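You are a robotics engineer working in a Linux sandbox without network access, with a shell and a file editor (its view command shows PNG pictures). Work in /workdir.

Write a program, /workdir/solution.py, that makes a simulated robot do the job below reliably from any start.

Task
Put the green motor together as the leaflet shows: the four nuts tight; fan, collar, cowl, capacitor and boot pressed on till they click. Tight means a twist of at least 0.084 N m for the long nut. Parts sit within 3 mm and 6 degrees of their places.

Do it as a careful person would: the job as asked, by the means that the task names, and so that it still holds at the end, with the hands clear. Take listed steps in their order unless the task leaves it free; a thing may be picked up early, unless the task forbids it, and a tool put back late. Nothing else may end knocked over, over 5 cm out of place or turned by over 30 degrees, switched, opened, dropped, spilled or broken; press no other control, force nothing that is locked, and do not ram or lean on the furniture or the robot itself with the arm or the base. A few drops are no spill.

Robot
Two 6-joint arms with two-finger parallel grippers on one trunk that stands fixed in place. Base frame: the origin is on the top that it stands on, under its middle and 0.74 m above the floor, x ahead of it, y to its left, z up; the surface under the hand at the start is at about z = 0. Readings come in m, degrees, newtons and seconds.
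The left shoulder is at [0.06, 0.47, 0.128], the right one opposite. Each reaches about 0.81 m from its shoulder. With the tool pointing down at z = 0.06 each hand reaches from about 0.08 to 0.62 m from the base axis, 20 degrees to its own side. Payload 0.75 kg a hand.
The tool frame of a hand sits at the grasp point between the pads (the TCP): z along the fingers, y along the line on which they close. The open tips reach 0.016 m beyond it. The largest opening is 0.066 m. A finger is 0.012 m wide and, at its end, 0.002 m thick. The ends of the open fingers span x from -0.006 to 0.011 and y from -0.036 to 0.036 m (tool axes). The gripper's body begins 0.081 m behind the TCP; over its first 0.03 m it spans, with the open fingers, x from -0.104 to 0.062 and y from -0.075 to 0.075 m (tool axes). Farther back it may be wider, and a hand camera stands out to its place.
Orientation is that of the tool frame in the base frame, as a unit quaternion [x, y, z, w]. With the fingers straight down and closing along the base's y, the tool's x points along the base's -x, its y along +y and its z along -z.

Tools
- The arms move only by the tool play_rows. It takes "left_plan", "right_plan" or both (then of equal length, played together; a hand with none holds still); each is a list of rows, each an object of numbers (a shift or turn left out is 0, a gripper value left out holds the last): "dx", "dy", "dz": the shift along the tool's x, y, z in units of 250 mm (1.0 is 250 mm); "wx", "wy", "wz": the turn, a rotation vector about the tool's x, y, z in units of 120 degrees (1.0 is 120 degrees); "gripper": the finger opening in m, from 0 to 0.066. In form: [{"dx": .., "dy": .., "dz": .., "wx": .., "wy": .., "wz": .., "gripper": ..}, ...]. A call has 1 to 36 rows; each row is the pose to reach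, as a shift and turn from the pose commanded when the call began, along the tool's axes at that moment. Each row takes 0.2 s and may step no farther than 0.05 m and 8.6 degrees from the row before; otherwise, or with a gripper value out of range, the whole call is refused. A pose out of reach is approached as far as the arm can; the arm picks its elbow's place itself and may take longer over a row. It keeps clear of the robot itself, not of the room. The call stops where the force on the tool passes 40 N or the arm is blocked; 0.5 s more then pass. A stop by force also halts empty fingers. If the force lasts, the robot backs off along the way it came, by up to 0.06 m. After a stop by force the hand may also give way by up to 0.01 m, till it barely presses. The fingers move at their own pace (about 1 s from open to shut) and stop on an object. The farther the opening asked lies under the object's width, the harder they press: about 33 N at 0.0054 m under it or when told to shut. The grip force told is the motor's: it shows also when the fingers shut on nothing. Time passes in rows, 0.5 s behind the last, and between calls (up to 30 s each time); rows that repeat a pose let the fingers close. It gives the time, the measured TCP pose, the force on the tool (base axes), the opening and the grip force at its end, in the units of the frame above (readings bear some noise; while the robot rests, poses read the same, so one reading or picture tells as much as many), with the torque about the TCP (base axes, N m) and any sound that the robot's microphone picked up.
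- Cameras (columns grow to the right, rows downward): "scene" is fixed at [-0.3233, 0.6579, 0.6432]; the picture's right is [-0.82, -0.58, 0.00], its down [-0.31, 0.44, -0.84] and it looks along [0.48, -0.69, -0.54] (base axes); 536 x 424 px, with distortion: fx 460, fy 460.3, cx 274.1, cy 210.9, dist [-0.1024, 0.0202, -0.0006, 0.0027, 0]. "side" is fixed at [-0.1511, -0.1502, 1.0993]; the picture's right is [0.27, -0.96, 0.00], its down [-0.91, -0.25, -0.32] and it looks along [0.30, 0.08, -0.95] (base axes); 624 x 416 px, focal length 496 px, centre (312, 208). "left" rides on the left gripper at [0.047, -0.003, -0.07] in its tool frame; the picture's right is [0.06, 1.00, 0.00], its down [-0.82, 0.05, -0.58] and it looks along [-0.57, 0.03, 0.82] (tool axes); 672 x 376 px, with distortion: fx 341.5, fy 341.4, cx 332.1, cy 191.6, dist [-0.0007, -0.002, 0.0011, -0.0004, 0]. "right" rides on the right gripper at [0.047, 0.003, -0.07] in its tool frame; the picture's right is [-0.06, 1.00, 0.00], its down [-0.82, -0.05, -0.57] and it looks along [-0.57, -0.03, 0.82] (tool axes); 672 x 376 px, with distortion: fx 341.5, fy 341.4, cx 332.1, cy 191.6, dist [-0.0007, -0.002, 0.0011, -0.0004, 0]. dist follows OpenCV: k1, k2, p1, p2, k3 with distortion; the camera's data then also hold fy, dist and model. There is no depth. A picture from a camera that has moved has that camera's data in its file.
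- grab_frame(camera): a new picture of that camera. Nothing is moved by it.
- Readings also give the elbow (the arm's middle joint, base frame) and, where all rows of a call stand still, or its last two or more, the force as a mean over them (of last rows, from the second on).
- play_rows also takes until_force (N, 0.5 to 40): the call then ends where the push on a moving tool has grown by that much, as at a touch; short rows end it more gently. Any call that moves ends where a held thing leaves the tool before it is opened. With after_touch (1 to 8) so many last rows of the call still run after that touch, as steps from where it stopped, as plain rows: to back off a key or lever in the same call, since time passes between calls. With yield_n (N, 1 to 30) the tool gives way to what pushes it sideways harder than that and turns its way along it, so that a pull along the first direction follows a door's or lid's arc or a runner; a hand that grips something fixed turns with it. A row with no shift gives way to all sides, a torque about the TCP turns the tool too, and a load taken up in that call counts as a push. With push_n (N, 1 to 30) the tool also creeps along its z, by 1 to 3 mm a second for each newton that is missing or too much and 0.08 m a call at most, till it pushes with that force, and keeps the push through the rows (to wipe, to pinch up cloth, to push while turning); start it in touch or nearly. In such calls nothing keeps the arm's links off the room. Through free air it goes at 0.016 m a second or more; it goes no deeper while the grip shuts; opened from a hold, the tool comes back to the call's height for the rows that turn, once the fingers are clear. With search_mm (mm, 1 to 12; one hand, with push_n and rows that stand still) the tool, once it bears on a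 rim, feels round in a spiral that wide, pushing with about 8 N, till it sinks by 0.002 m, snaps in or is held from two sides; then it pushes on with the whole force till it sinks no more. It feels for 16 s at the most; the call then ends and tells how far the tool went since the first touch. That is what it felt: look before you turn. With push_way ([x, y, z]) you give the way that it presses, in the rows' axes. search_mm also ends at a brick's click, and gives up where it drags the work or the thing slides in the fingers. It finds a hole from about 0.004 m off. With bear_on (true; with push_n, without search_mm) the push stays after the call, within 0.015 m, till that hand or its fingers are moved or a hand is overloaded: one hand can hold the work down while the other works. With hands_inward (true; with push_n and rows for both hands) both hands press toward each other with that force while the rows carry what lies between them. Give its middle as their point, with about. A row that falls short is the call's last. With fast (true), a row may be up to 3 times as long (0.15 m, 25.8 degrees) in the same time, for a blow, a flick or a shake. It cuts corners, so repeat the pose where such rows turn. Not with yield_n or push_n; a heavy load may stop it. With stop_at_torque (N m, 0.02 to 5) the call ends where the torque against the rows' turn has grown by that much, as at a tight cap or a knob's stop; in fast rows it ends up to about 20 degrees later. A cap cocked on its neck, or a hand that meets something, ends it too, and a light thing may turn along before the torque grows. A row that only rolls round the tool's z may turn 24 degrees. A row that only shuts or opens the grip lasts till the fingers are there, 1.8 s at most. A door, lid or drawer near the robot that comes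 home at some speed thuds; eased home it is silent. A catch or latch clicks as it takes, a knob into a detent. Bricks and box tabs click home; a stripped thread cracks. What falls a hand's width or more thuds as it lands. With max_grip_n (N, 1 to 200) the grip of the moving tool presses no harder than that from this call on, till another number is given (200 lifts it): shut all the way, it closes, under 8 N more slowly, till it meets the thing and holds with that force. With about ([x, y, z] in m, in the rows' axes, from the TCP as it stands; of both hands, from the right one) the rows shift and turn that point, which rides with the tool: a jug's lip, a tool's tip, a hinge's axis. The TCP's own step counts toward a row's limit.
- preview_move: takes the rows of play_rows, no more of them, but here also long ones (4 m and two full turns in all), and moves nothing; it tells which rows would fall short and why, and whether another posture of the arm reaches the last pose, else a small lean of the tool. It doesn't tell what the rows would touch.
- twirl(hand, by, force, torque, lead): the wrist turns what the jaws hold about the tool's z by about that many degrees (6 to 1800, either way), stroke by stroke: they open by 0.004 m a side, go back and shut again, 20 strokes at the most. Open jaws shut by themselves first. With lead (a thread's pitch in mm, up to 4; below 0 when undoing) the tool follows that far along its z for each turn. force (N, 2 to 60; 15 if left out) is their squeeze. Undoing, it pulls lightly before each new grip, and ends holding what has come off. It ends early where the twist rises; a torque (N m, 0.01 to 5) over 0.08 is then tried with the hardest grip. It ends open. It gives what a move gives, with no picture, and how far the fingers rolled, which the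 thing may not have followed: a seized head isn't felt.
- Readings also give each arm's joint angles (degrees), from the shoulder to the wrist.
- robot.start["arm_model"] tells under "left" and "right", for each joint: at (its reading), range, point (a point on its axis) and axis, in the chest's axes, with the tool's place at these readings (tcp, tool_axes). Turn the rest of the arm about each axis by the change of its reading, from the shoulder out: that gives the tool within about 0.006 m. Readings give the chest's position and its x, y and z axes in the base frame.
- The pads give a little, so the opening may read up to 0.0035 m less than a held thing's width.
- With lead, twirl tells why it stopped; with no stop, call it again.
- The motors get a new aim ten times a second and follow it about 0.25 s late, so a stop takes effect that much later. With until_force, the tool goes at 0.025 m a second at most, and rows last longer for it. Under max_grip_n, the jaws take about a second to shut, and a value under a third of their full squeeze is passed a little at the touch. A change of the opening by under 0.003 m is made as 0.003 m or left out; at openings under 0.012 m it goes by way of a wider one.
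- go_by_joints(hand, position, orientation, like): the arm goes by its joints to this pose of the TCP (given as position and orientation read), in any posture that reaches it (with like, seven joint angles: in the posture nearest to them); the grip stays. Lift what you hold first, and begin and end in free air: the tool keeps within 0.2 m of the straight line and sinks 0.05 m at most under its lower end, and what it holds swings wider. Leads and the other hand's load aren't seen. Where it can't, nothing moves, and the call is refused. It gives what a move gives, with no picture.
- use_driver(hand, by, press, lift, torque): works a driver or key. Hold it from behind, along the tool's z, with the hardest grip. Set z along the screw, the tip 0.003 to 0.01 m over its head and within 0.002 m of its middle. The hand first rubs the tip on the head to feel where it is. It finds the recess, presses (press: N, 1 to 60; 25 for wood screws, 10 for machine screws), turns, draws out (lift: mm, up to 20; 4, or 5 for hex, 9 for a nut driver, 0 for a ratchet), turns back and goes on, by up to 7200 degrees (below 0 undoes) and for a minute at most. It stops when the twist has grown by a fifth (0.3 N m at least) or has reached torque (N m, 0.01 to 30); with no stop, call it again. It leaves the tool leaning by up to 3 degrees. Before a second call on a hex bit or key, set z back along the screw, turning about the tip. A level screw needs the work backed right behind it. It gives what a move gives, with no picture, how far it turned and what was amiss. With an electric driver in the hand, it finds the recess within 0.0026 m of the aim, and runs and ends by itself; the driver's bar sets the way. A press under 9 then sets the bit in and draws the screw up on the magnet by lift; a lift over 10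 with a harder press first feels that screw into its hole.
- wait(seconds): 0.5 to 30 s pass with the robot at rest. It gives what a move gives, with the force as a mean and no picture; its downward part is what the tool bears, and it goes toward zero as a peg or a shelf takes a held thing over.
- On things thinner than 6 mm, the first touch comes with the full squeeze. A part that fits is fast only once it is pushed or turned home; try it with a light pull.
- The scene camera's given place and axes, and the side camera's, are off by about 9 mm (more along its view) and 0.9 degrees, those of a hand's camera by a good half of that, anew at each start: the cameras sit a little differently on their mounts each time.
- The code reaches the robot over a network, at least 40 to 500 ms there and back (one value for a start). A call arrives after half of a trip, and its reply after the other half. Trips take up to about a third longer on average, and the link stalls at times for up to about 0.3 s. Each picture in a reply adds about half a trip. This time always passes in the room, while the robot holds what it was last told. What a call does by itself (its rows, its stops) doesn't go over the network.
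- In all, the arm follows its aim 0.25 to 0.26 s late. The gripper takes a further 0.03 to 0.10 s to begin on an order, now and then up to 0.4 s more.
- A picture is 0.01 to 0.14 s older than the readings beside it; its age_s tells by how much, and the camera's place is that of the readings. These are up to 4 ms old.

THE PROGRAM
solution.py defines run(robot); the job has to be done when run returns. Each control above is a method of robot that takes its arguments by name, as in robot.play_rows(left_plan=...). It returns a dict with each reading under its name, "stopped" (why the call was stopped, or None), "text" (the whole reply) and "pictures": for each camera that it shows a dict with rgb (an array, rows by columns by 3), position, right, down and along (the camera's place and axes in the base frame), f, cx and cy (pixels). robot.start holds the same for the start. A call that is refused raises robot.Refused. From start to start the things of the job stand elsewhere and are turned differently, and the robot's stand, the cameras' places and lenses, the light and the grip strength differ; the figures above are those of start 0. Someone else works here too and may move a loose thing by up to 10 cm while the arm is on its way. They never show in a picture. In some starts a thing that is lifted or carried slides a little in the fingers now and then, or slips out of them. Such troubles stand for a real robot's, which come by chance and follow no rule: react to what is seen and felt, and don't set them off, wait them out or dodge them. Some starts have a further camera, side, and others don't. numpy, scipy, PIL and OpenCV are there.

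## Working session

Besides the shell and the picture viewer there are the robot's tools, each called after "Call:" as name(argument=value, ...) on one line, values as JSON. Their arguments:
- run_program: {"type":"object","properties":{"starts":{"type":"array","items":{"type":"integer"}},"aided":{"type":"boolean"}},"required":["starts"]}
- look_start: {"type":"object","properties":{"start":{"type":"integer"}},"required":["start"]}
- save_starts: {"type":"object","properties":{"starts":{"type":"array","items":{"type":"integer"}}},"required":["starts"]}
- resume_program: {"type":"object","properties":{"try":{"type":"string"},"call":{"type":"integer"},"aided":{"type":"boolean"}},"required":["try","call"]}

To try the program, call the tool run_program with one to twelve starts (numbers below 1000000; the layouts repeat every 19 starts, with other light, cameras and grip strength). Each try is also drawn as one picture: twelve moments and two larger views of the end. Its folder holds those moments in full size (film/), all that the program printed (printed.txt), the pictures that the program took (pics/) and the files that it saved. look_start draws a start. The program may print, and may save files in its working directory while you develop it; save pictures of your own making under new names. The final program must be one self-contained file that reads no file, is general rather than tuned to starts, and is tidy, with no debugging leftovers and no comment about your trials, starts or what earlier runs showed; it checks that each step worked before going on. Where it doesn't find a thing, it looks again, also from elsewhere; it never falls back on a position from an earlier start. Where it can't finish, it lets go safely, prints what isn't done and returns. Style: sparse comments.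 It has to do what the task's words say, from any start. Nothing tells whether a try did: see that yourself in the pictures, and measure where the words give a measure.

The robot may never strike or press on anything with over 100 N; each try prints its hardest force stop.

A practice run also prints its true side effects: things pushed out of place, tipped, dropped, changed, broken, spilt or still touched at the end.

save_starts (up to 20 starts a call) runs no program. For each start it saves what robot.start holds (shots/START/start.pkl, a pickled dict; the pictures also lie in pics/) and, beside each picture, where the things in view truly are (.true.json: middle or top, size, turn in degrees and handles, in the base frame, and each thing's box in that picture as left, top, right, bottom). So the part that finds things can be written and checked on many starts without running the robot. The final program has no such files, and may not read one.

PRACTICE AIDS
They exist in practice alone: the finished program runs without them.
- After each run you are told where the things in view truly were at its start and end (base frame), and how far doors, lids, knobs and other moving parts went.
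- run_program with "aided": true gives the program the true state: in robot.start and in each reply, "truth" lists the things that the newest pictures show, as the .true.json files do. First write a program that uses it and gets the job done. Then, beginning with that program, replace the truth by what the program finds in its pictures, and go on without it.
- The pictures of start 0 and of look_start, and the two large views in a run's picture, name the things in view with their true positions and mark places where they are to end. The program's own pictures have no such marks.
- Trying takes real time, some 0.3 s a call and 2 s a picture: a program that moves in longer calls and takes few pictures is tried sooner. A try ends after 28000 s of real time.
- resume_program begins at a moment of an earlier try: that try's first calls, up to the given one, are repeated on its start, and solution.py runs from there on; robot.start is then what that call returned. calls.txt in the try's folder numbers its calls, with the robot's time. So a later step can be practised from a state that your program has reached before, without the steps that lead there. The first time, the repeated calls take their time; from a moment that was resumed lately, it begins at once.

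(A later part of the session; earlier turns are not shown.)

```bash
cd /workdir; cat src/d_view.py; cat src/e_world.py
```

```text
# ---------------------------------------------------------------- pictures

BENCH_TINT = np.array([0.95, 1.0, 1.05])
# hue, its tolerance, and the ramps of saturation and brightness
COLOURS = {"copper": (20, 8, (0.3, 0.5), (0.3, 0.5)), "green": (147, 22, (0.14, 0.24), (0.2, 0.4)),
           "wood": (30, 7, (0.2, 0.3), (0.5, 0.7)), "yellow": (50, 9, (0.2, 0.38), (0.9, 1.2)),
           "brass": (45, 12, (0.06, 0.2), (0.4, 0.6)), "red": (2, 10, (0.25, 0.4), (0.7, 1.0)),
           "pink": (2, 16, (0.08, 0.2), (0.6, 0.9)), "blue": (220, 12, (0.28, 0.42), (0.7, 1.0)),
           "white": (0, 180, (0.3, 0.2), (1.15, 1.35)), "black": (0, 180, (0.5, 0.35), (0.92, 0.72)),
           "steel": (0, 180, (0.3, 0.18), (0.95, 1.25)), "grey": (0, 180, (0.35, 0.25), (0.5, 0.7))}


def on_bench(points):
    return (np.abs(points[..., 0] - 155) < 295) & (np.abs(points[..., 1]) < 535)


class View:
    """One picture with its lens. Points are given in the camera's own frame."""

    def __init__(self, picture):
        self.rgb = np.asarray(picture["rgb"])
        self.size = np.array(self.rgb.shape[1::-1])
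        self.focal = np.array([picture["f"], picture.get("fy", picture["f"])], float)
        self.centre = np.array([picture["cx"], picture["cy"]], float)
        self.lens = np.array(picture.get("dist", [0] * 5), float)
        axes = np.array([picture["right"], picture["down"], picture["along"]], float).T
        self.told = pose(1000 * np.asarray(picture["position"]), Rotation.from_matrix(axes).as_matrix())
        self.camera = self.told
        self.screens, self.clutter, self.fits, self.doubts = [], [], {}, {}

    def bend(self, flat):
        x, y = flat[..., 0], flat[..., 1]
        k1, k2, p1, p2, k3 = self.lens
        r = np.minimum(x * x + y * y, 2.0)
        gain = 1 + r * (k1 + r * (k2 + r * k3))
        return np.stack([x * gain + 2 * p1 * x * y + p2 * (r + 2 * x * x),
                         y * gain + p1 * (r + 2 * y * y) + 2 * p2 * x * y], -1)

    def project(self, points):
        return self.bend(points[..., :2] / np.maximum(points[..., 2:], 1e-3)) * self.focal + self.centre

    def pixels(self, points):
        """Where points of the base frame show."""
        return self.project(carry(inverse(self.camera), points))

    def rays(self, pixels):
        bent = (np.asarray(pixels, float) - self.centre) / self.focal
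        flat = bent
        for _ in range(6):
            flat = flat + bent - self.bend(flat)
        return unit(np.concatenate([flat, np.ones_like(flat[..., :1])], -1)) @ self.camera[:3, :3].T

    def on_level(self, pixels, z):
        rays, eye = self.rays(pixels), self.camera[:3, 3]
        return eye + rays * (z - eye[2]) / np.minimum(rays[..., 2:], -1e-3)

    def inside(self, pixels, margin=3):
        return ((pixels > margin) & (pixels < self.size - 1 - margin)).all(-1)

    @property
    @lru_cache(1)
    def image(self):
        return cv2.GaussianBlur(self.rgb.astype(np.float32), (0, 0), 0.7)

    def sample(self, pixels):
        grid = np.asarray(pixels, np.float32)
        grid = grid[None] if grid.ndim == 2 else grid
        values = cv2.remap(self.image, grid[..., 0], grid[..., 1], cv2.INTER_LINEAR, borderMode=cv2.BORDER_REPLICATE)
        return values.reshape(np.shape(pixels)[:-1] + (3,))

    @property
    @lru_cache(1)
    def gaps(self):
        """For twelve directions, each pixel's distance from the nearest edge that runs that way."""
        grey = self.image.mean(-1, keepdims=True)
        layers = np.dstack([grey, 1.4 * (self.image - grey)])
        dx, dy = cv2.Sobel(layers, -1, 1, 0), cv2.Sobel(layers, -1, 0, 1)
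        best = (dx ** 2 + dy ** 2).argmax(-1)[..., None]
        slope = np.concatenate([np.take_along_axis(d, best, -1) for d in (dx, dy)], -1)
        lines = cv2.Canny(slope[..., 0].astype(np.int16), slope[..., 1].astype(np.int16), 20, 36, L2gradient=True) > 0
        bins = [direction_bins(slope, shift) for shift in (-1, 0, 1)]
        return np.array([cv2.distanceTransform(np.uint8(~(lines & np.any([b == k for b in bins], 0))), cv2.DIST_L2, 3)
                         for k in range(12)])

    def cover(self, shapes, margin=0):
        """The pixels that these shapes, placed in the camera's frame, may cover."""
        mask = np.zeros(self.rgb.shape[:2], np.uint8)
        for solids, place in shapes:
            for solid in solids:
                points = carry(place, solid.hull)
                points = points[points[:, 2] > 0.25 * norm(points, axis=1)]
                if len(points) > 2:
                    cv2.fillConvexPoly(mask, cv2.convexHull(np.rint(self.project(points)).astype(np.int32)), 1)
        return cv2.dilate(mask, np.ones((2 * margin + 1,) * 2)) > 0

    @property
    @lru_cache(1)
    def tones(self):
        """Hue, saturation and brightness, taken against the bench top."""
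        rows, columns = np.mgrid[:self.size[1], :self.size[0]].astype(np.float32)
        grid = np.dstack([columns, rows])[4::8, 4::8]
        floor = self.on_level(grid, 0)
        bare = ~self.cover(self.screens, 4)[4::8, 4::8] & on_bench(floor)
        values = self.image[4::8, 4::8] + 1
        bare &= np.ptp(values, axis=-1) < 0.3 * values.max(-1)
        bare &= ~self.cover(self.clutter)[4::8, 4::8]
        if bare.sum() < 40:
            bare[:] = True
        values = np.log(values[bare])
        x, y = columns / len(rows[0]) - 0.5, rows / len(rows[0]) - 0.3
        terms = np.dstack([1 + 0 * x, x, y, x * x, x * y, y * y])
        known, level = terms[4::8, 4::8][bare], values.mean(1)
        base, surface = np.median(level), np.zeros(6)
        for _ in range(5):
            weight = 1 / (1 + ((level - base - known @ surface) / 0.07) ** 2) ** 2
            surface = np.linalg.solve(known.T @ (weight[:, None] * known) + 0.1 * np.eye(6),
                                      known.T @ (weight * (level - base)))
        cast = np.average(values - level[:, None], 0, weight) - np.log(BENCH_TINT)
        light = np.exp(np.float32(base) + (terms @ np.float32(surface)).clip(-0.3, 0.3))
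        return cv2.split(cv2.cvtColor(self.image / light[..., None] / np.float32(np.exp(cast)), cv2.COLOR_RGB2HSV))

    @lru_cache(12)
    def colour(self, name):
        """How well each pixel suits a colour, from 0 to 1."""
        hue, saturation, brightness = self.tones
        middle, width, (s0, s1), (b0, b1) = COLOURS[name]
        return ramp(np.abs(wrap(hue - middle)), width + 6, width) * ramp(saturation, s0, s1) * ramp(brightness, b0, b1)

    def edges(self, pixels, normals, reach, pitch=0.5):
        """Offsets along the normals at which the colour changes across them, and how strongly."""
        half = int(np.ceil(reach / pitch)) + 2
        steps = pitch * np.arange(-half, half + 1)
        line = pixels[:, None] + steps[None, :, None] * normals[:, None]
        beside = (normals[:, ::-1] * [1, -1])[:, None]
        one, middle, other = (self.sample(line + k * beside) for k in (-1, 0, 1))
        profile = (one + middle + other) / 3
        across = contrast((profile[:, 2:] - profile[:, :-2]) / (2 * pitch))
        strength = np.sqrt(np.maximum(across - 2 * contrast((one - other)[:, 1:-1] / 2), 0))
        low, mid, high = across[:, :-2] ** 0.5, across[:, 1:-1] ** 0.5, across[:, 2:] ** 0.5
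        peak = (mid > low) & (mid >= high) & (strength[:, 1:-1] > 1.5)
        offsets = steps[2:-2] + 0.5 * pitch * (low - high) / np.minimum(low - 2 * mid + high, -1e-6)
        return np.where(peak, offsets, 0), np.where(peak, strength[:, 1:-1], 0)

    def trace(self, solids, place, others=(), spacing=3.5):
        """The visible lines of a shape: its own points, their pixels and the outward normals there."""
        eye = inverse(place)[:3, 3]
        points, tangents, outward = outline(solids, eye, spacing * norm(eye) / self.focal[0])
        seen = carry(place, points)
        pixels = self.project(seen)
        along = unit(self.project(carry(place, points + 0.1 * tangents)) - pixels)
        normals = along[:, ::-1] * [1, -1]
        side = ((self.project(carry(place, points + 0.1 * outward)) - pixels) * normals).sum(1)
        normals *= np.where(side < 0, -1, 1)[:, None]
        keep = self.inside(pixels) & (seen[:, 2] > 10)
        keep[keep] = ~screened(others, carry(place, points + 0.15 * outward)[keep])
        return points[keep], pixels[keep], normals[keep], keep.mean()


def direction_bins(normals, shift=0.0):
    return np.rint(np.arctan2(normals[..., 1], normals[..., 0]) * 12 / np.pi + shift).astype(int) % 12


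def ramp(value, low, high):
    return np.clip((value - low) / (high - low), 0, 1)


def contrast(change):
    grey = change.mean(-1)
    return grey ** 2 + 2 * ((change - grey[..., None]) ** 2).sum(-1)


def screened(others, points):
    """Which points of the camera's frame lie behind these shapes."""
    out = np.zeros(len(points), bool)
    for solids, place in others:
        back = inverse(place)
        out |= hidden(solids, carry(back, points), back[:3, 3])
    return out


class Fit:
    """A shape fitted to the edges of a picture.

    place is its pose in the camera's frame; spread is the covariance of a step in its own axes.
    """

    def __init__(self, view, solids, place, spread, reach=4.0, others=(), start=None):
        self.view, self.solids, self.others = view, solids, others
        self.guess, self.place = place, place if start is None else start
        self.score, self.count, self.share, self.swell = 0.0, 0, 0.0, 0.0
        prior = np.zeros((7, 7))
        prior[:6, :6] = np.linalg.inv(spread + 1e-6 * np.eye(6))
        prior[6, 6] = 0.25 ** -2
        while self.settle(prior, reach) and reach > 1.6:
            reach = max(1.6, 0.6 * reach)

    def settle(self, prior, reach):
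        points, pixels, normals, self.share = self.view.trace(self.solids, self.place, self.others)
        self.points, self.count = points, len(points)
        if self.count < 10:
            self.score = 0.0
            return False
        offsets, strength = self.view.edges(pixels, normals, reach + 1)
        merit = strength / (strength + 8)
        slopes = np.array([((self.view.project(carry(nudged(self.place, n), points)) - pixels) * normals).sum(1)
                           for n in np.eye(6) * 0.05]).T / 0.05
        slopes = np.c_[slopes, np.ones(self.count)]
        start = np.r_[step_between(self.guess, self.place), 0]
        step = np.r_[np.zeros(6), self.swell]
        worth = min(1.0, 40 / self.count) / 0.5 ** 2
        for width in reach * np.array([0.7, 0.6, 0.5, 0.45, 0.45]):
            miss = offsets - (slopes @ step)[:, None]
            likely = merit * np.exp(-0.5 * (miss / width) ** 2)
            best = np.arange(self.count), likely.argmax(1)
            weight = worth * likely[best] / (likely[best] + 0.15)
            normal = slopes.T @ (weight[:, None] * slopes)
            pull = slopes.T @ (weight * offsets[best])
            step = np.linalg.solve(normal + prior, pull - prior @ start)
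        self.hits = (np.abs(offsets[best] - slopes @ step) < 0.9) & (strength[best] > 2)
        self.score = float(np.mean(np.where(self.hits, strength[best] / (strength[best] + 1), 0)))
        self.place, self.swell = nudged(self.place, step[:6]), step[6]
        pull = pull - normal[:, :6] @ step[:6]
        gain = normal[:6, 6] / (normal[6, 6] + prior[6, 6])
        self.information = normal[:6, :6] - np.outer(gain, normal[6, :6])
        self.pull = pull[:6] - gain * pull[6]
        return True


def search(view, solids, place, spread, others=(), paint=None, count=500):
    """Samples poses round a doubtful one; gives the merit and the pose that suits edges and colours best."""
    points, pixels, normals, _ = view.trace(solids, place, others, spacing=4.0)
    if len(points) < 8:
        return 0.0, place
    random = np.random.default_rng(0)
    chosen = random.permutation(len(points))[:160]
    points, pixels, bins = points[chosen], pixels[chosen], direction_bins(normals[chosen])

    def shown(steps, points):
        moved = points + steps[:, None, :3] + np.cross(np.radians(steps[:, None, 3:]), points)
        where = np.rint(view.project(carry(place, moved))).astype(int).clip(0, view.size - 1)
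        return where[..., 1], where[..., 0]

    def rate(steps, width):
        merit = np.exp(-0.5 * (view.gaps[(bins, *shown(steps, points))] / width) ** 2).sum(1) / (len(points) + 4)
        for colour, spots in paint or ():
            merit += 0.6 * view.colour(colour)[shown(steps, spots)].mean(1) / len(paint)
        return merit - 0.004 * ((steps @ prior) * steps).sum(1)

    slopes = np.array([(view.project(carry(nudged(place, n), points)) - pixels).ravel() for n in 0.05 * np.eye(6)])
    stiffness = slopes @ slopes.T / 0.05 ** 2 / len(points)
    prior = np.linalg.inv(spread + 1e-6 * np.eye(6))
    doubt = np.sqrt(np.trace(stiffness @ spread))
    steps = random.normal(size=(4 * count, 6)) @ np.linalg.cholesky(spread + 1e-6 * np.eye(6)).T
    for width in np.geomspace(np.clip(doubt / 4, 1.5, 6), 1.0, 3 + int(min(doubt / 4, 5))):
        merit = np.concatenate([rate(batch, width) for batch in np.array_split(steps, len(steps) // 300 + 1)])
        best = steps[np.argsort(-merit)[:count // 20]]
        scatter = np.linalg.cholesky(np.linalg.inv(4 * prior + stiffness / (0.7 * width) ** 2))
        steps = np.vstack([best, np.repeat(best, 20, 0) + random.normal(size=(20 * len(best), 6)) @ scatter.T])
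    return merit.max(), nudged(place, best[0])


# ---------------------------------------------------------------- what is where

def variances(*deviations):
    return np.diag(np.square(np.hstack(deviations).astype(float)))


class Filter:
    """A Kalman filter over the errors of both arms and of the things' poses."""

    def __init__(self):
        self.spread = np.zeros((0, 0))
        self.members = []

    def enter(self, member, spread):
        size = len(self.spread)
        member.span = slice(size, size + len(spread))
        self.spread = np.pad(self.spread, (0, len(spread)))
        self.members.append(member)
        self.reset(member, spread)

    def reset(self, member, spread, parent=None):
        """Starts a member anew, by itself or as riding on a parent."""
        self.spread[member.span] = self.spread[:, member.span] = 0
        if parent:
            link = transfer(inverse(member.pose) @ parent.pose)
            self.spread[member.span] = link @ self.spread[parent.span]
            self.spread[:, member.span] = self.spread[:, parent.span] @ link.T
        self.spread[member.span, member.span] += spread

    def fade(self, span, keep, deviations):
        self.spread[span] *= keep
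        self.spread[:, span] *= keep
        self.spread[span, span] += (1 - keep ** 2) * variances(deviations)

    def rows(self, *blocks):
        out = np.zeros((6, len(self.spread)))
        for member, block in blocks:
            out[:, member.span] = block
        return out

    def weigh(self, rows, expected, fit, blur):
        """The correction that a fit asks for, the doubt that it removes, and how surprising it is."""
        offset = step_between(expected, fit.place)
        soften = np.linalg.inv(np.eye(6) + fit.information @ blur)
        information = soften @ fit.information
        vector = soften @ (fit.information @ offset + fit.pull)
        across = self.spread @ rows.T
        inner = np.linalg.inv(np.eye(6) + information @ rows @ across)
        weights = inner @ vector
        return across @ weights, across @ inner @ information @ across.T, weights @ rows @ across @ weights

    def correct(self, correction, certainty):
        self.spread -= (certainty + certainty.T) / 2
        for member in self.members:
            member.correct(correction[member.span])


class Thing:
    """A thing on the bench.

    glimpse is the eye that found it, till a second picture bears that out; last is where it was last known to be.
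    Once it has fallen, sure sums up how much speaks for its being this way round.
    """

    def __init__(self, kind, place, state="loose"):
        self.kind, self.pose, self.state = kind, place, state
        self.missed = state == "lost"
        self.glimpse = self.last = None
        self.fallen, self.sure = False, 0.0

    def correct(self, step):
        self.pose = nudged(self.pose, step)

    @property
    def middle(self):
        return carry(self.pose, self.kind.middle)


class Linkage:
    """An arm as it truly stands: its base and joints are offset, and the joints bend under weight and wander."""
    WANDER = (0.035, 0.045, 0.045, 0.06, 0.06, 0.06)

    def __init__(self, side, start, estimate):
        self.side, self.filter = side, estimate
        way = 1 if side == "left" else -1
        self.chain = Chain(1000 * np.array(start["chest position"]) + (60, 470 * way, 0), side == "left")
        self.nominal = copy.copy(self.chain)
        self.load = 0.0
        self.errors = np.zeros(18)
        self.q = None
        self.read(start)
        self.mount = pose()
        estimate.enter(self, variances((1.5, 1.5, 1.5, 3, 3, 2), (0.01, 0.04, 0.06, 0.25, 0.2, 0.1), self.WANDER,
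                                       (5, 5, 5, 0.4, 0.4, 0.4), (5, 2, 0.8, 0.15, 0.4, 0.01)))

    def read(self, reply):
        side = self.side
        q = np.delete(np.array(reply[side + "_joint angles"], float), 2)
        place = 1000 * np.array(reply[side + "_position"])
        slopes = self.nominal.jacobian(q)[:3]
        q += slopes.T @ np.linalg.solve(slopes @ slopes.T + 4 * np.eye(3), place - self.nominal.tool(q)[:3, 3])
        self.stand(q)
        self.width = 1000 * reply[side + "_grip_width"]
        self.force = np.array(reply[side + "_contact_force"], float)

    def stand(self, q):
        if self.q is not None:
            keep = np.exp(-norm(q - self.q) / 40)
            self.errors[12:] *= keep
            self.filter.fade(slice(self.span.start + 12, self.span.start + 18), keep, self.WANDER)
        self.q = q

    def correct(self, step):
        self.errors += step[:18]
        self.mount = nudged(self.mount, step[18:24])
        self.chain.base = nudged(self.chain.base, step[24:])

    def deviation(self, q):
        return self.errors[:6] + self.errors[6:12] * self.chain.moments(q, self.load) + self.errors[12:]

    @property
    def joints(self):
        return self.q + self.deviation(self.q)

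    @property
    def tool(self):
        return self.chain.tool(self.joints)

    @property
    def camera(self):
        return self.tool @ self.mount

    def slopes(self):
        """How the camera's pose, in its own axes, depends on the errors."""
        own = np.kron(np.eye(2), self.tool[:3, :3].T) @ self.chain.jacobian(self.joints)
        joints = transfer(inverse(self.mount)) @ own
        base = transfer(inverse(self.camera) @ self.chain.base)
        return np.hstack([joints, joints * self.chain.moments(self.q, self.load), joints, np.eye(6), base])


STANDING = variances(8, 8, 0.1, 0.1, 0.1, 15)


class World:
    """The things on the bench, kept up to date from pictures."""

    def __init__(self):
        self.filter = Filter()
        self.things, self.decoys = [], []

    def add(self, kind, place, state="loose", spread=STANDING):
        thing = Thing(kind, place, state)
        self.filter.enter(thing, spread)
        self.things.append(thing)
        return thing

    def put(self, thing, kind, place, spread=STANDING, glimpse=None):
        thing.kind, thing.pose, thing.state, thing.missed, thing.glimpse = kind, place, "loose", False, glimpse
        thing.last = thing.middle if glimpse is None else thing.last
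        thing.fallen, thing.sure = thing.fallen or kind is not kind.base, 0.0
        self.filter.reset(thing, spread)

    def miss(self, thing):
        """Notes that a thing is not where it was booked; if it was only glimpsed there, that was a mistake."""
        thing.missed = True
        if thing.glimpse is not None:
            note("dismissed", thing.kind.name, thing.middle)  # dev
            thing.state = "lost"
            self.decoys.append((thing.kind, thing.middle))

    def of(self, kind, *states):
        return [t for t in self.things if t.kind.base is kind.base and (t.state in states or not states)]

    def present(self):
        return [t for t in self.things if t.state in ("loose", "placed", "fixed")]

    def certain(self, view):
        return [t for t in self.present() if not t.missed and t not in view.doubts]

    def ground(self, points):
        """The height at which a small thing rests there: on the bench or on the housing's plate."""
        on_plate = [(np.abs(carry(inverse(t.pose), points)[..., :2]) < PLATE).all(-1) for t in self.of(HOUSING)]
        return PLATE_TOP * sum(on_plate)

    def shapes(self, view, things):
        back = inverse(view.camera)
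        return [(t.kind.solids, back @ t.pose) for t in things] + [(MAST + PEDESTALS, back)]

    def in_front(self, view, kind, place, thing=None):
        """The shapes that may hide a part of a thing at this place in the camera's frame."""
        middle, near = carry(place, kind.middle), []
        for other in self.present() if thing in self.things else self.certain(view):
            there = carry(inverse(view.camera), other.middle)
            cone = np.arcsin(min(1, other.kind.size / norm(there))) + np.arcsin(min(1, kind.size / norm(middle)))
            if other is not thing and np.arccos(min(1, unit(there) @ unit(middle))) < cone:
                near.append(other)
        return view.screens + self.shapes(view, near)

    def expect(self, view, thing):
        place = inverse(view.camera) @ thing.pose
        rows = self.filter.rows((view.arm, -transfer(inverse(place)) @ view.arm.slopes()))
        if thing in self.things:
            rows[:, thing.span] = np.eye(6)
        return place, rows, rows @ self.filter.spread @ rows.T

    def accept(self, view, thing, fit, limit=30.0):
        place, rows, _ = self.expect(view, thing)
        sight = np.r_[inverse(place)[:3, 3] - thing.kind.middle, 0, 0, 0]
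        blur = variances([0.12] * 3, [0.15] * 3) + np.outer(sight, sight) * (0.12 / thing.kind.radius + 0.002) ** 2
        correction, certainty, fit.surprise = self.filter.weigh(rows, place, fit, blur)
        if fit.surprise > limit:
            return False
        self.filter.correct(correction, certainty)
        view.camera = view.arm.camera
        return True

    def match(self, view, thing, extra=0.0):
        """Fits a thing near where it is expected."""
        place, _, spread = self.expect(view, thing)
        spread = 2 * spread + variances([0.3] * 3, [0.3] * 3) + extra
        return locate(view, thing.kind, place, spread, self.in_front(view, thing.kind, place, thing))

    def either_way(self, view, thing):
        """Books a fallen part the other way round once the pictures suit that better."""
        kind, ways = thing.kind, []
        about = pose((2 * kind.middle[0], 0, 0), rz(180)) if kind.on_side else pose()
        for thing.kind, thing.pose in ((kind, thing.pose), (kind.twin, thing.pose @ about)):
            ways.append((thing.kind, thing.pose, self.match(view, thing, variances(1.5, 1.5, 0.1, 0.1, 0.1, 2))))
        counts, scores = np.array([(fit.count, fit.score) for *_, fit in ways]).T
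        if counts.min() > 30 and scores.max() > 0.6:
            thing.sure += counts * (scores - 0.5) @ (1, -1) / counts.max()
        note("either way", kind.name, type(kind).__name__, counts, scores, thing.sure)  # dev
        turned = bool(thing.sure < -0.03)
        thing.kind, thing.pose, _ = ways[turned]
        if turned:
            thing.sure = -thing.sure
            self.filter.reset(thing, STANDING)

    def calibrate_mount(self, view):
        """Finds the camera's place on the hand from the outlines of the empty fingers."""
        arm = view.arm
        solids, expected = finger_edges(arm.width), inverse(arm.mount)
        rows = self.filter.rows((arm, np.pad(-transfer(arm.mount), ((0, 0), (18, 6)))))
        spread = 2 * rows @ self.filter.spread @ rows.T + variances([0.3] * 3, [0.1] * 3)
        fit = Fit(view, solids, expected, spread, start=search(view, solids, expected, spread, count=1500)[1])
        if fit.score < 0.75:
            return False
        self.filter.correct(*self.filter.weigh(rows, expected, fit, variances([0.4] * 3, [0.2] * 3))[:2])
        return True

    def candidates(self, view, kind):
        """Places where the picture has this kind's colour and nothing known stands."""
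        colour, inner, outer, level = kind.paint[0]
        pitch = float(np.clip(outer / 8, 1.0, 4.0))
        xs, ys = np.arange(-150, 480, pitch), np.arange(-560, 560, pitch)
        pixels = np.empty((len(ys), len(xs), 2), np.float32)
        for rows in np.array_split(np.arange(len(ys)), 16):
            points = np.stack(np.meshgrid(xs, ys[rows], level), -1)[:, :, 0]
            points[..., 2] += self.ground(points) * (kind.size < 35)
            seen = carry(inverse(view.camera), points)
            pixels[rows] = np.where(seen[..., 2:] > 20, view.project(seen), -9)
        taken = self.shapes(view, [t for t in self.certain(view) if t.kind.height > 20 or t.kind.radius > kind.radius - 3])
        raised = [([solid for solid in solids if solid.hull[:, 2].max() > 7], place) for solids, place in taken]
        free = ~view.cover(view.screens + raised, 1)
        suits, shown = (cv2.remap(np.float32(layer), pixels, None, cv2.INTER_LINEAR)
                        for layer in (view.colour(colour) * free, free))
        reach = kind.radius + 7
        radii = norm(np.dstack(np.mgrid[-reach:reach + pitch:pitch, -reach:reach + pitch:pitch]), axis=-1)
        band, beyond = (radii > inner - 0.5) & (radii < outer + 0.5), (radii > reach - 4) & (radii < reach)
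        rest = (radii < inner - 2) | beyond if 2 < inner < 9 else beyond
        mean = lambda layer, kernel: cv2.filter2D(layer, -1, np.float32(kernel / kernel.sum()))
        response = (mean(suits, band) - mean(suits, rest)) / np.maximum(mean(shown, band), 0.6)
        peaks = (response > 0.3) & (response == cv2.dilate(response, np.ones((int(kind.radius / pitch) * 2 + 1,) * 2)))
        spots = [np.array([xs[j], ys[i], 0]) for i, j in np.argwhere(peaks)[np.argsort(-response[peaks])[:6]]]
        return [spot + self.ground(spot) * (kind.size < 35) * UP for spot in spots if on_bench(spot)]

    def examine(self, view, kind, spot):
        """The best fit of a thing of this kind that rests on the bench near a spot."""
        extra = variances([2 + min(kind.radius, 80) / 10] * 2, 0.1, 0.1, 0.1, 6)
        yaws = np.arange(0, kind.period or 1, 15)
        fits = [self.match(view, Thing(kind, pose(spot, rz(yaw))), extra) for yaw in yaws]
        return max(fits, key=lambda fit: fit.score)

    def discover(self, view, kind):
        """Fits of things of this kind that are not known to stand there."""
        found = []
        for spot in self.candidates(view, kind):
            fit = self.examine(view, kind, spot)
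            if fit.support > 0.6 and fit.paint > 0.5 and fit.share > 0.55:
                found.append(fit)
        return found


def locate(view, kind, place, spread, others):
    """Fits a kind of thing near a pose in the camera's frame, searching first if that is doubtful."""
    middle = carry(place, kind.middle)
    across = np.eye(3) - np.outer(unit(middle), unit(middle))
    motion = across @ place[:3, :3] @ transfer(pose(-kind.middle))[:3]
    doubt = np.sqrt(np.trace(motion @ spread @ motion.T)) * view.focal[0] / norm(middle)

    def paint(place):
        bands = [(colour, spots[~screened(others + [(kind.solids, place)], carry(place, spots + 0.5 * UP))
                                & view.inside(view.project(carry(place, spots)))]) for colour, spots in kind.spots]
        return [band for band in bands if len(band[1]) > 3]

    start = search(view, kind.solids, place, spread, others, paint(place))[1] if doubt > 2 else place
    fit = Fit(view, kind.solids, place, spread, 3.0, others, start)
    fit.paint = min((view.colour(colour)[tuple(np.rint(view.project(carry(fit.place, spots))).astype(int).T[::-1])].mean()
                     for colour, spots in paint(fit.place)), default=0.0)
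    fit.support = fit.score + 0.12 * ramp(fit.count, 90, 200)
    fit.merit = fit.support + fit.paint / 4
    return fit
```

```bash
cd /workdir; export OMP_NUM_THREADS=1 OPENBLAS_NUM_THREADS=1; cat dev/fake.py | head -150; (timeout 1500 python dev/fake.py 0 > /tmp/f0.txt 2>&1 &); (timeout 1500 python dev/fake.py 5 > /tmp/f5.txt 2>&1 &)
```

```text
"""fake.py START...: runs the sources on a kinematic stand-in with perfect sight, to test planning and control flow."""
import sys,pickle,glob,json,time
sys.path.insert(0,'/workdir/dev')
from replay import program
import numpy as np
LEAF={}
def world(g,st):
    K={'cleaned rotor':'ROTOR','white grease slinger':'SLINGER','sealed motor bearing':'BEARING','green end shield':'SHIELD','black dust seal':'SEAL','brass spacer':'SPACER','long nut':'NUT','yellow cooling fan':'FAN','red fan collar':'COLLAR','black fan cowl':'COWL','white motor capacitor':'CAPACITOR','blue capacitor boot':'BOOT'}
    out=[];leaf=None
    for f in glob.glob(f'/workdir/shots/{st}/pics/*.true.json'):
        for t in json.load(open(f))['things']:
            if 'leaflet' in t['name']: leaf=t
            if t['name'] in K and not any(k is g[K[t['name']]] and abs(p[0,3]-1000*t['centre'][0])+abs(p[1,3]-1000*t['centre'][1])<2 for k,p in out):
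                out.append((g[K[t['name']]],g['pose']([1000*t['centre'][0],1000*t['centre'][1],1000*t['foot_top_z'][0]],g['rz'](t['yaw']+90))))
    return out,leaf
class Fake:
    class Refused(Exception): pass
    def __init__(s,g,st):
        s.g=g; s.start=pickle.load(open(f'/workdir/shots/{st}/start.pkl','rb')); s.d={k:v for k,v in s.start.items() if k!='pictures'}
        s.ch={n:g['Chain'](1000*np.array(s.start['chest position'])+(60,470*w,0),n=='left') for n,w in (('left',1),('right',-1))}
        s.q={n:np.delete(np.array(s.start[n+'_joint angles'],float),2) for n in s.ch}; s.c={n:s.q[n].copy() for n in s.ch}; s.t=0; s.rng=np.random.default_rng(st); s.bench=None
    def move(s,n,c):
        g=s.g; s.c[n]=c; m=s.ch[n].moments(c); rest=c+g['SAG']*m; play=(g['PLAY']+g['PLAY_UNDER_LOAD']*abs(m))*(1+0.15*s.rng.normal(size=6))
        s.q[n]=np.clip(s.q[n],rest-play,rest+play)
    def reply(s,dt):
        s.t+=dt; d=s.d; d['clock']=s.t; d['stopped']=None; d['text']=''
        for n in s.ch: d[n+'_position']=(s.ch[n].tool(s.q[n])[:3,3]/1000).round(4).tolist(); d[n+'_joint angles']=np.insert(s.q[n],2,0).round(1).tolist()
        return dict(d)
    def play_rows(s,**kw):
        g=s.g
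        for n in s.ch:
            rows=kw.get(n+'_plan')
            if rows:
                assert 1<=len(rows)<=36; T=s.ch[n].tool(s.c[n]); last=T
                for r in rows:
                    P=g['nudged'](T,np.array([r[k] for k in ('dx','dy','dz','wx','wy','wz')])*np.repeat([250,120],3)); e=g['step_between'](last,P); last=P
                    assert np.linalg.norm(e[:3])<50 and np.linalg.norm(e[3:])<8.6 or np.abs(e[:5]).max()<1e-4 and abs(e[5])<24,('row too long',e)
                    s.move(n,s.ch[n].joints(P))
                    if 'gripper' in r:
                        w=1000*r['gripper']; tip=g['carry'](s.ch[n].tool(s.q[n]),(0,0,16))
                        for t in s.bench.world.things:
                            if t.kind.width and (t.state=='held' or t.state in('loose','placed') and np.linalg.norm(g['carry'](t.pose,(t.kind.hold,0,t.kind.tips))-tip)<10+t.kind.wall): w=max(w,t.kind.width-0.7)
                        s.d[n+'_grip_width']=w/1000
                dt=0.5+0.2*len(rows); side=n
        d=s.reply(dt); d[side+'_torque']=[0,0,0.2]; d[side+'_contact_force']=[0,0,0]; rows=kw[side+'_plan']; d['heard']='snap' if len(rows)==6 and np.allclose([rows[-1][k] for k in ('dx','dy','dz')],[rows[-2][k] for k in ('dx','dy','dz')]) else None
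        if 'stop_at_torque' in kw:
            s.n=getattr(s,'n',0)+1
            if s.n%3==0: d['stopped']='torque'; s.c[side]=s.q[side].copy()
        return d
    def preview_move(s,**kw):
        n=list(kw)[0][:-5]; g=s.g; r=kw[n+'_plan'][-1]; P=g['nudged'](s.ch[n].tool(s.c[n]),np.array([r[k] for k in ('dx','dy','dz','wx','wy','wz')])*np.repeat([250,120],3))
        R=lambda p: np.linalg.norm((p-s.ch[n].shoulder)[:2])
        return {'text':'fall short' if R(P[:3,3])<120 or R(g['carry'](P,(0,0,-200)))<165 else 'ok'}
    def go_by_joints(s,hand,position,orientation):
        s.move(hand,s.ch[hand].joints(s.g['pose'](1000*np.array(position),s.g['Rotation'].from_quat(orientation).as_matrix()))); return s.reply(0.8)
    def twirl(s,hand,**kw):
        d=s.reply(20); d['stopped']='tight'; return d
    def wait(s,seconds): return s.reply(seconds)
def attempt(st,opts={}):
    g=program(opts,f'/tmp/fake{st}'); R=Fake(g,st); things,leaf=world(g,st); pose,rz=g['pose'],g['rz']; Job=g['Job']
    class Sight:
        gripped=True
        def __init__(s,b): s.fits={t:type('F',(),dict(score=0.9,paint=1,merit=1.1)) for t in b.world.things}
    def survey(b):
        R.bench=b; W=b.world
        for a in b.arms:
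            a.mount=pose((47,0,-70),np.array([[0,1,0],[-0.82,0,-0.57],[-0.57,0,0.82]]).T); a.mount[:3,:3]=g['Rotation'].from_matrix(a.mount[:3,:3]).as_matrix(); a.sync()
            a.follow(a.paced(np.linspace(a.joints,a.chain.joints(b.station(a,35,230,280)),30)),66)
        def put(k,p): W.put(W.of(k,'lost')[0],k,p)
        for k,p in things: put(k,p)
        r=W.of(g['ROTOR'])[0].pose[:3,3]; put(g['BLOCK'],pose(r*[1,1,0])); b.housing=W.add(g['HOUSING'],pose(r*[1,1,0]+(-40,-175,0)),'fixed')
        b.cup=W.add(g['CUP'],b.housing.pose@pose((0,-73,0)),'fixed')
        if leaf: W.add(g['LEAFLET'],pose((1000*leaf['centre'][0],1000*leaf['centre'][1],0),rz(leaf['yaw']+90))@pose((-97,0,0)),'fixed')
        for t in W.things:
            if t.state=='lost':
                sp=[p for gap,p in b.free_spots(t) if p[0,3]<20 and (60<p[1,3]<300 if t.kind.name in('nut','bearing','slinger') else -300<p[1,3]<-60)]; put(t.kind,sp[R.rng.integers(len(sp))])
        b.lens={a.side:g['View'](R.start['pictures'][a.side]) for a in b.arms}
    Job.survey=survey; Job.look=lambda b,arm,**kw: Sight(b); g['checkpoint']=lambda b,n: g['note']('=====',n)
    if 'patch' in opts: exec(open('/workdir/dev/'+opts['patch']).read(),dict(g=g,R=R,np=np))
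    t0=time.time(); g['run'](R); L=open(f'/tmp/fake{st}/log.txt').read().splitlines()
    print(st,'calls',g['DEV']['calls'],'sim %.0f cpu %.0f'%(R.t,time.time()-t0),' '.join('%s:%s%.0f/%.1f'%(l.split(' plan ')[1].split()[0][:4],'L' if ' left ' in l else 'R',float(l.split('tilt ')[1].split()[0]),float(l.replace('right','left').split(' left ')[1].split()[0])) if ' plan ' in l else l.split('] ')[1][:44*('TROUB' in l)+5].upper() for l in L if ' plan ' in l or '] relay' in l or '] drag' in l or 'TROUBLE' in l),flush=True)
if __name__=='__main__':
    for st in [a for a in sys.argv[1:] if '=' not in a]: attempt(int(st),dict(a.split('=') for a in sys.argv[1:] if '=' in a))
```

```bash
cd /workdir; cat src/f_arm.py
```

```text
# ---------------------------------------------------------------- moving

PLAY = np.array([0.29, 0.18, 0.5, 0.2, 0.22, 0.27])
PLAY_UNDER_LOAD = np.array([0, 0.06, 0, 0, 0, 0])
SAG = np.array([0, 0.12, 0.12, 0.4, 0.4, 0])
GIVE = np.array([0.2, 0.2, 0.2, 0.4, 0.4, 0])
SCATTER = 0.1
OPEN = 66.0
LEAST_ELBOW = 27.0


class Arm(Linkage):
    """Drives an arm to true poses, allowing for the sag and the friction of its joints."""

    def __init__(self, robot, side, estimate):
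        super().__init__(side, robot.start, estimate)
        self.robot = robot
        self.command = None
        self.way = np.ones(6)
        self.bias = {-1: np.zeros(6), 1: np.zeros(6)}
        self.held = self.seen = self.gauge = None
        self.reply, self.clicks, self.slipped, self.failures = robot.start, 0, False, []

    @property
    def grip(self):
        """The pose of the held part in the tool's frame."""
        return self.mount @ self.seen

    @property
    def burden(self):
        return self.held and (self.held.kind, self.grip)

    def take(self, reply):
        self.reply = self.listen(reply)
        self.read(reply)
        return reply

    def listen(self, reply):
        sounds = str(reply.get("heard"))
        self.clicks += sounds.count("snap") + sounds.count("click") - sounds.count("pop")
        return reply

    def lag(self, q, way):
        moments = self.chain.moments(q, self.load)
        return (SAG * moments - way * (PLAY + PLAY_UNDER_LOAD * np.abs(moments))
                + (1 + way) / 2 * self.bias[1] + (1 - way) / 2 * self.bias[-1])

    def reach(self, tool):
        """The joints for a pose, or None if they would be out of range."""
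        q = self.chain.joints(tool)
        return q if (np.abs(q - LIMITS.mean(1)) < np.ptp(LIMITS, axis=1) / 2 - 6).all() and q[2] > LEAST_ELBOW else None

    def sync(self):
        """Gives the arm a known command near where it stands."""
        q = self.q - self.lag(self.q, np.zeros(6))
        q[2] = max(q[2], 16)
        tool = self.nominal.tool(q)
        try:
            self.take(self.robot.go_by_joints(hand=self.side, position=(tool[:3, 3] / 1000).tolist(),
                                              orientation=Rotation.from_matrix(tool[:3, :3]).as_quat().tolist()))
            self.command = q
        except self.robot.Refused:
            self.command = self.q - self.lag(self.q, np.zeros(6))

    def rows(self, commands, grip=None):
        start, rows = self.nominal.tool(self.command), []
        for q, width in zip(commands, np.broadcast_to(np.array(grip, object), len(commands))):
            step = step_between(start, self.nominal.tool(q)) / np.repeat([250, 120], 3)
            rows.append(dict(zip(("dx", "dy", "dz", "wx", "wy", "wz"), map(float, step))))
            if width is not None:
                rows[-1]["gripper"] = float(np.clip(width, 0, OPEN)) / 1000
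        return rows

    def send(self, commands, grip=None, **options):
        """Plays joint commands; tells whether the arm went through all of them."""
        for first in range(0, len(commands), 36):
            batch = commands[first:first + 36]
            reply = self.take(self.robot.play_rows(**{self.side + "_plan": self.rows(batch, grip)}, **options))
            self.command = batch[-1].copy()
            stopped = reply["stopped"] or any("out of reach" in key for key in reply)
            if stopped:
                note("stopped", self.side, reply["stopped"], [reply[k] for k in reply if "out of reach" in k])  # dev
                self.command = self.q.copy()
            barely = self.held and (self.held.kind.base is SEAL or self.gauge < 6)
            if self.held and self.width < self.gauge - 5 or barely and "left the tool" in str(stopped):
                self.slipped = True
                raise Trouble("the %s has slipped out of the fingers" % self.held.kind.name)
            if stopped:
                return False
        return True

    def follow(self, path, grip=None, free=True, relax=False):
        """Goes through true joint angles. In free air it relaxes idle joints and learns how far the others trail."""
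        here, commands, moved = self.q.copy(), [], np.zeros(6, bool)
        command = here - self.lag(here, np.zeros(6)) if free or relax else self.command
        for joints in path:
            goal = joints - self.deviation(joints - self.errors[:6])
            going = np.abs(goal - here) > 0.04
            self.way = np.where(going, np.sign(goal - here), self.way)
            command = np.where(going, goal - self.lag(goal, self.way), command)
            command[2] = max(command[2], 14)
            here, moved = np.where(going, goal, here), moved | going
            commands.append(command)
        if not self.send(commands, grip):
            self.sync()
            raise Trouble("the %s hand was stopped on its way" % self.side)
        if free:
            error = np.clip(self.q - here, -0.6, 0.6) * moved
            for way in (-1, 1):
                self.bias[way] += error * np.where(self.way == way, 0.35, 0.1)

    def line(self, goal, step=8.0, start=None):
        """Joints along a straight line to a pose."""
        start = self.tool if start is None else start
        move = step_between(start, goal)
        count = int(max(norm(move[:3]) / step, norm(move[3:]) / 5)) + 1
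        return [self.chain.joints(nudged(start, move * k / count)) for k in range(1, count + 1)]

    def glide(self, goal, step=8.0, start=None, free=True):
        self.follow(self.line(goal, step, start), free=free)

    def point_slopes(self, point):
        """Shift of a point that rides with the tool, and the tool's turn, for one degree of each joint."""
        slopes = self.chain.jacobian(self.joints)
        slopes[:3] += np.radians(np.cross(slopes[3:].T, self.tool[:3, :3] @ point)).T
        return slopes

    def settle(self, goal, point, within, gap=0.0, tries=8):
        """Corrects till a point that rides with the tool lies at its goal, or where a plunge of gap leads there.

        Each joint that moves stops a little at random, so as few are used as will do.
        within holds the tolerances across, upward, in lean and in turn.
        """
        for attempt in range(tries + 1):
            slopes, tool = self.point_slopes(point), self.tool
            miss = np.r_[carry(goal, point) - carry(tool, point), turn_of(goal[:3, :3] @ tool[:3, :3].T)]
            weigh = np.eye(6)
            if gap:
                weigh[[0, 1, 3, 4], 2] = -slopes[[0, 1, 3, 4], 1] / slopes[2, 1]
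                miss += gap * slopes[:, 1] / slopes[2, 1]
            note("settle", attempt, weigh @ miss)  # dev
            weigh /= np.repeat(within, (2, 1, 2, 1))[:, None]
            slopes, miss = weigh @ slopes, weigh @ miss
            if attempt == tries or max(norm(miss[:2]), abs(miss[2]), norm(miss[3:5]), abs(miss[5])) < 1:
                return
            options = []
            for use in map(np.array, list(itertools.product((0, 1), repeat=6))[1:]):
                change = np.linalg.solve((slopes * use).T @ (slopes * use) + 0.05 * np.eye(6), use * (slopes.T @ miss))
                options.append((((SCATTER * slopes * use) ** 2).sum() + ((slopes @ change - miss) ** 2).sum(), tuple(change)))
            self.follow([self.joints + min(options)[1]])

    def plunge(self, point, depth):
        """Lowers a point by the shoulder alone, which keeps its aim."""
        change = np.eye(6)[1] * depth / -self.point_slopes(point)[2, 1]
        shares = np.linspace(0, 1, int(abs(depth) / 2) + 2)
        self.follow([self.joints + change * share for share in shares], free=False, relax=True)

    def wiggle(self, radius):
        """Circles the hand by its wrist while the rest of the arm keeps pressing."""
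        middle = self.command.copy()
        swing = [np.r_[0, 0, 0, around(radius, angle)[:2], 0] for angle in range(0, 420, 30)]
        self.send([middle + step for step in swing] + [middle])

    def push(self, point, force):
        """Presses straight down at a point, each joint wound up by its share of the force."""
        twists = -force * np.degrees(self.point_slopes(point)[2]) / 1000
        command = self.q - self.lag(self.q, np.clip(twists, -1, 1)) + GIVE * twists
        return self.send(list(np.linspace(self.command, command, 5)[1:]) + [command] * 2)

    def rolls(self, angle, pace=23.9):
        """Commands that turn the hand clockwise by that angle."""
        goal = self.command + np.eye(6)[5] * self.chain.sign * angle
        return list(np.linspace(self.command, goal, int(abs(angle) / pace) + 2)[1:])

    def clears_body(self, tool):
        """Asks the robot whether a low pose near the arm's own base or the mast is allowed."""
        place, shoulder = tool[:3, 3] * [1, 1, 0], self.chain.shoulder * [1, 1, 0]
        by_mast = norm(place) < 170 or place[0] < 40 and place[1] * shoulder[1] < 0
        if tool[2, 3] > 120 or not by_mast and norm(place - shoulder) > 280:
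            return True
        inward = unit(-place if by_mast else shoulder - place)
        path = [self.chain.joints(shifted(tool, by)) for by in (170 * UP, 7 * (inward - UP))]
        rows = self.rows([q - self.deviation(q) for q in path])
        return "fall short" not in self.robot.preview_move(**{self.side + "_plan": rows})["text"]

    def open_to(self, width, squeeze=200):
        self.send([self.command], grip=width, max_grip_n=squeeze)

    def pinch(self, width):
        """Closes on a soft thing just so far that it is this wide, with the fingertips free of the bench."""
        aim = width - 0.4
        for left in range(7, -1, -1):
            self.open_to(aim)
            note("pinch", aim, self.width, self.reply[self.side + "_finger_force"])  # dev
            rubs = self.width > width - 0.25 and self.reply[self.side + "_finger_force"] > 2.1
            if abs(self.width - width) < 0.25 and not rubs or not left:
                break
            aim += 0.7 * (width - self.width) * (not rubs)
            self.open_to(width + 5)
            if rubs:
                self.plunge((PAD, 0, TIP), -1.0)

    def picture(self):
        view = View(self.listen(self.robot.grab_frame(camera=self.side))["pictures"][self.side])
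        view.arm, view.q = self, self.q
        self.aim(view)
        return view

    def aim(self, view):
        view.camera = self.camera
        view.screens = [(fingers(round(self.width)), inverse(self.mount))]
        if self.held:
            view.screens.append((self.held.kind.solids, self.seen))

    def paced(self, path, speed=28.0):
        """Picks rows along a fine path so that the arm starts and stops gently."""
        tools = [self.chain.tool(q) for q in path]
        steps = [step_between(a, b) for a, b in zip(tools, tools[1:])]
        gone = np.r_[0, np.cumsum([max(norm(s[:3]) / speed, norm(s[3:]) / 6.5, 1e-6) for s in steps])]
        count = int(gone[-1]) + 3
        rate = np.minimum(np.minimum(np.arange(1, count + 1), np.arange(count, 0, -1)) / 3, 1)
        marks = np.cumsum(rate) / rate.sum() * gone[-1]
        return list(np.array([np.interp(marks, gone, column) for column in np.array(path).T]).T)


class Room:
    """What the hands must keep clear of, as points with a margin each."""
    FIXED = np.vstack([cloud(MAST, 10), cloud(PEDESTALS, 14)])

    def __init__(self, world, skip=()):
        things = [t for t in world.present() if t not in skip]
        groups = [(self.FIXED, 4.0)] + [(carry(t.pose, t.kind.cloud), 15.0 if t.kind is LEAFLET else 0.0) for t in things]
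        self.points = np.vstack([points for points, _ in groups]).astype(np.float32)
        self.margins = np.concatenate([np.full(len(points), margin) for points, margin in groups])

    def clearance(self, tool, width, load=None, most=30.0):
        """The least gap round the hand; load is the kind and the in-hand pose of what it carries."""
        local = (self.points - np.float32(tool[:3, 3])) @ np.float32(tool[:3, :3])
        x, y, z = local.T
        near = (np.abs(x + 20) < 135) & (np.abs(y) < 125) & (np.abs(z + 50) < 220)
        local, margins, gap = local[near], self.margins[near], most
        x, y, z = local.T
        for block in fingers(round(width)) + BODY:
            low, high = block.corners.min(0) - gap - 15, block.corners.max(0) + gap + 15
            close = (x > low[0]) & (x < high[0]) & (y > low[1]) & (y < high[1]) & (z > low[2]) & (z < high[2])
            if close.any():
                gap = min(gap, (block.distance(local[close]) - margins[close]).min())
        gap = min(gap, 3 * carry(tool, np.vstack([block.corners for block in BODY]))[:, 2].min())
        if load and len(local):
            kind, grip = load
            own = carry(inverse(grip), local)
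            outside = np.maximum(norm(own[:, :2], axis=1) - kind.radius, np.abs(own[:, 2] - kind.height / 2) - kind.height / 2)
            gap = min(gap, (outside - margins).min())
        return gap

    def route(self, arm, goal, width):
        """Stretches of joint angles that lead to a pose without touching anything, or None."""
        load, ends = arm.burden, [arm.tool, goal]
        slack = [self.clearance(tool, width, load) for tool in ends]

        def bottom(tool):
            return carry(tool, carry(arm.grip, arm.held.kind.cloud) if load else [(0, 0, TIP)])[:, 2].min()

        floor = min(20.0, *(bottom(end) - 4 for end in ends))
        bend = max(LIMITS[4, 1] - 4, arm.joints[4] + 1)

        def safe(path, margin):
            if np.abs(np.diff(path, axis=0)).max(initial=0) > 45:
                return False
            for i in np.argsort(np.arange(len(path)) * 0.618 % 1):
                tool = arm.chain.tool(path[i])
                need = min(margin, *(gap - 1.5 + margin / 120 * norm((tool - end)[:3, 3]) for gap, end in zip(slack, ends)))
                if path[i][2] < 13 or path[i][4] > bend:
                    return False
                if bottom(tool) < floor or self.clearance(tool, width, load, margin + 1) < need:
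                    return False
            return True

        def through(*tools):
            return [arm.chain.joints(tools[0])] + [q for a, b in zip(tools, tools[1:]) for q in arm.line(b, 10, a)]

        @lru_cache(None)
        def leg(end, level, aside, margin):
            """The way between an end and a raised pose, nearer to the shoulder or farther ahead, if it is free."""
            start, (inward, ahead) = ends[end], aside
            home, rise = (arm.chain.shoulder - start[:3, 3]) * [1, 1, 0], max(level - start[2, 3], 0)
            if norm(home) - inward < 120 * bool(inward):
                return None
            top = shifted(start, inward * unit(home) + (ahead, 0, rise))
            while arm.chain.joints(top)[2] < LEAST_ELBOW - 2:
                top = shifted(top, 5 * unit(home))
            top = arm.chain.tool(np.minimum(arm.chain.joints(top), (180, 180, 180, 180, LIMITS[4, 1] - 8, 180)))
            paths = (through(start, shifted(start, first * UP), top) for first in (0, 20, 35, 55) if first <= rise)
            return next((path for path in paths if safe(path, margin)), None)

        def lowered(across):
            """The way out and across for a load, which is raised no sooner than it has to be."""
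            tools = [arm.chain.tool(q) for q in across]
            drops = [tools[0][2, 3] - ends[0][2, 3]]
            for tool in tools:
                tries = np.arange(drops[-1], 0, -10)
                drops.append(next((by for by in tries if safe([arm.chain.joints(shifted(tool, -by * UP))], 22)), 0))
            low, by = [tools[-1]], 0
            for tool, most in zip(tools[-2::-1], drops[-2::-1]):
                by = min(most, by + 2 * norm((tool - low[0])[:2, 3]))
                low.insert(0, shifted(tool, -by * UP))
            return through(ends[0], low[0]), through(*low)

        levels = min(end[2, 3] for end in ends) + np.array([0, 30, 60, 90, 120, 150, 190, 230, 270])
        asides = ((0, 0), (70, 0), (140, 0), (210, 0), (0, 100))
        options = itertools.product(levels[levels < 380], asides, asides, (18, 10, 5))
        for level, a, b, margin in sorted(options, key=lambda o: o[0] + 0.6 * sum(o[1] + o[2]) - 40 * o[3]):
            out, back = leg(0, level, a, margin), leg(1, level, b, margin)
            if out and back:
                across = list(np.linspace(out[-1], back[-1], int(np.abs(back[-1] - out[-1]).max() / 1.5) + 2))
                if safe(across, margin):
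                    note("route", level, a, b, margin, slack)  # dev
                    if load and safe(sum(low := lowered(across), []), margin):
                        out, across = low
                    return [path for path in (out, across, back[::-1]) if np.abs(path[-1] - path[0]).max() > 0.3]
        return None
```

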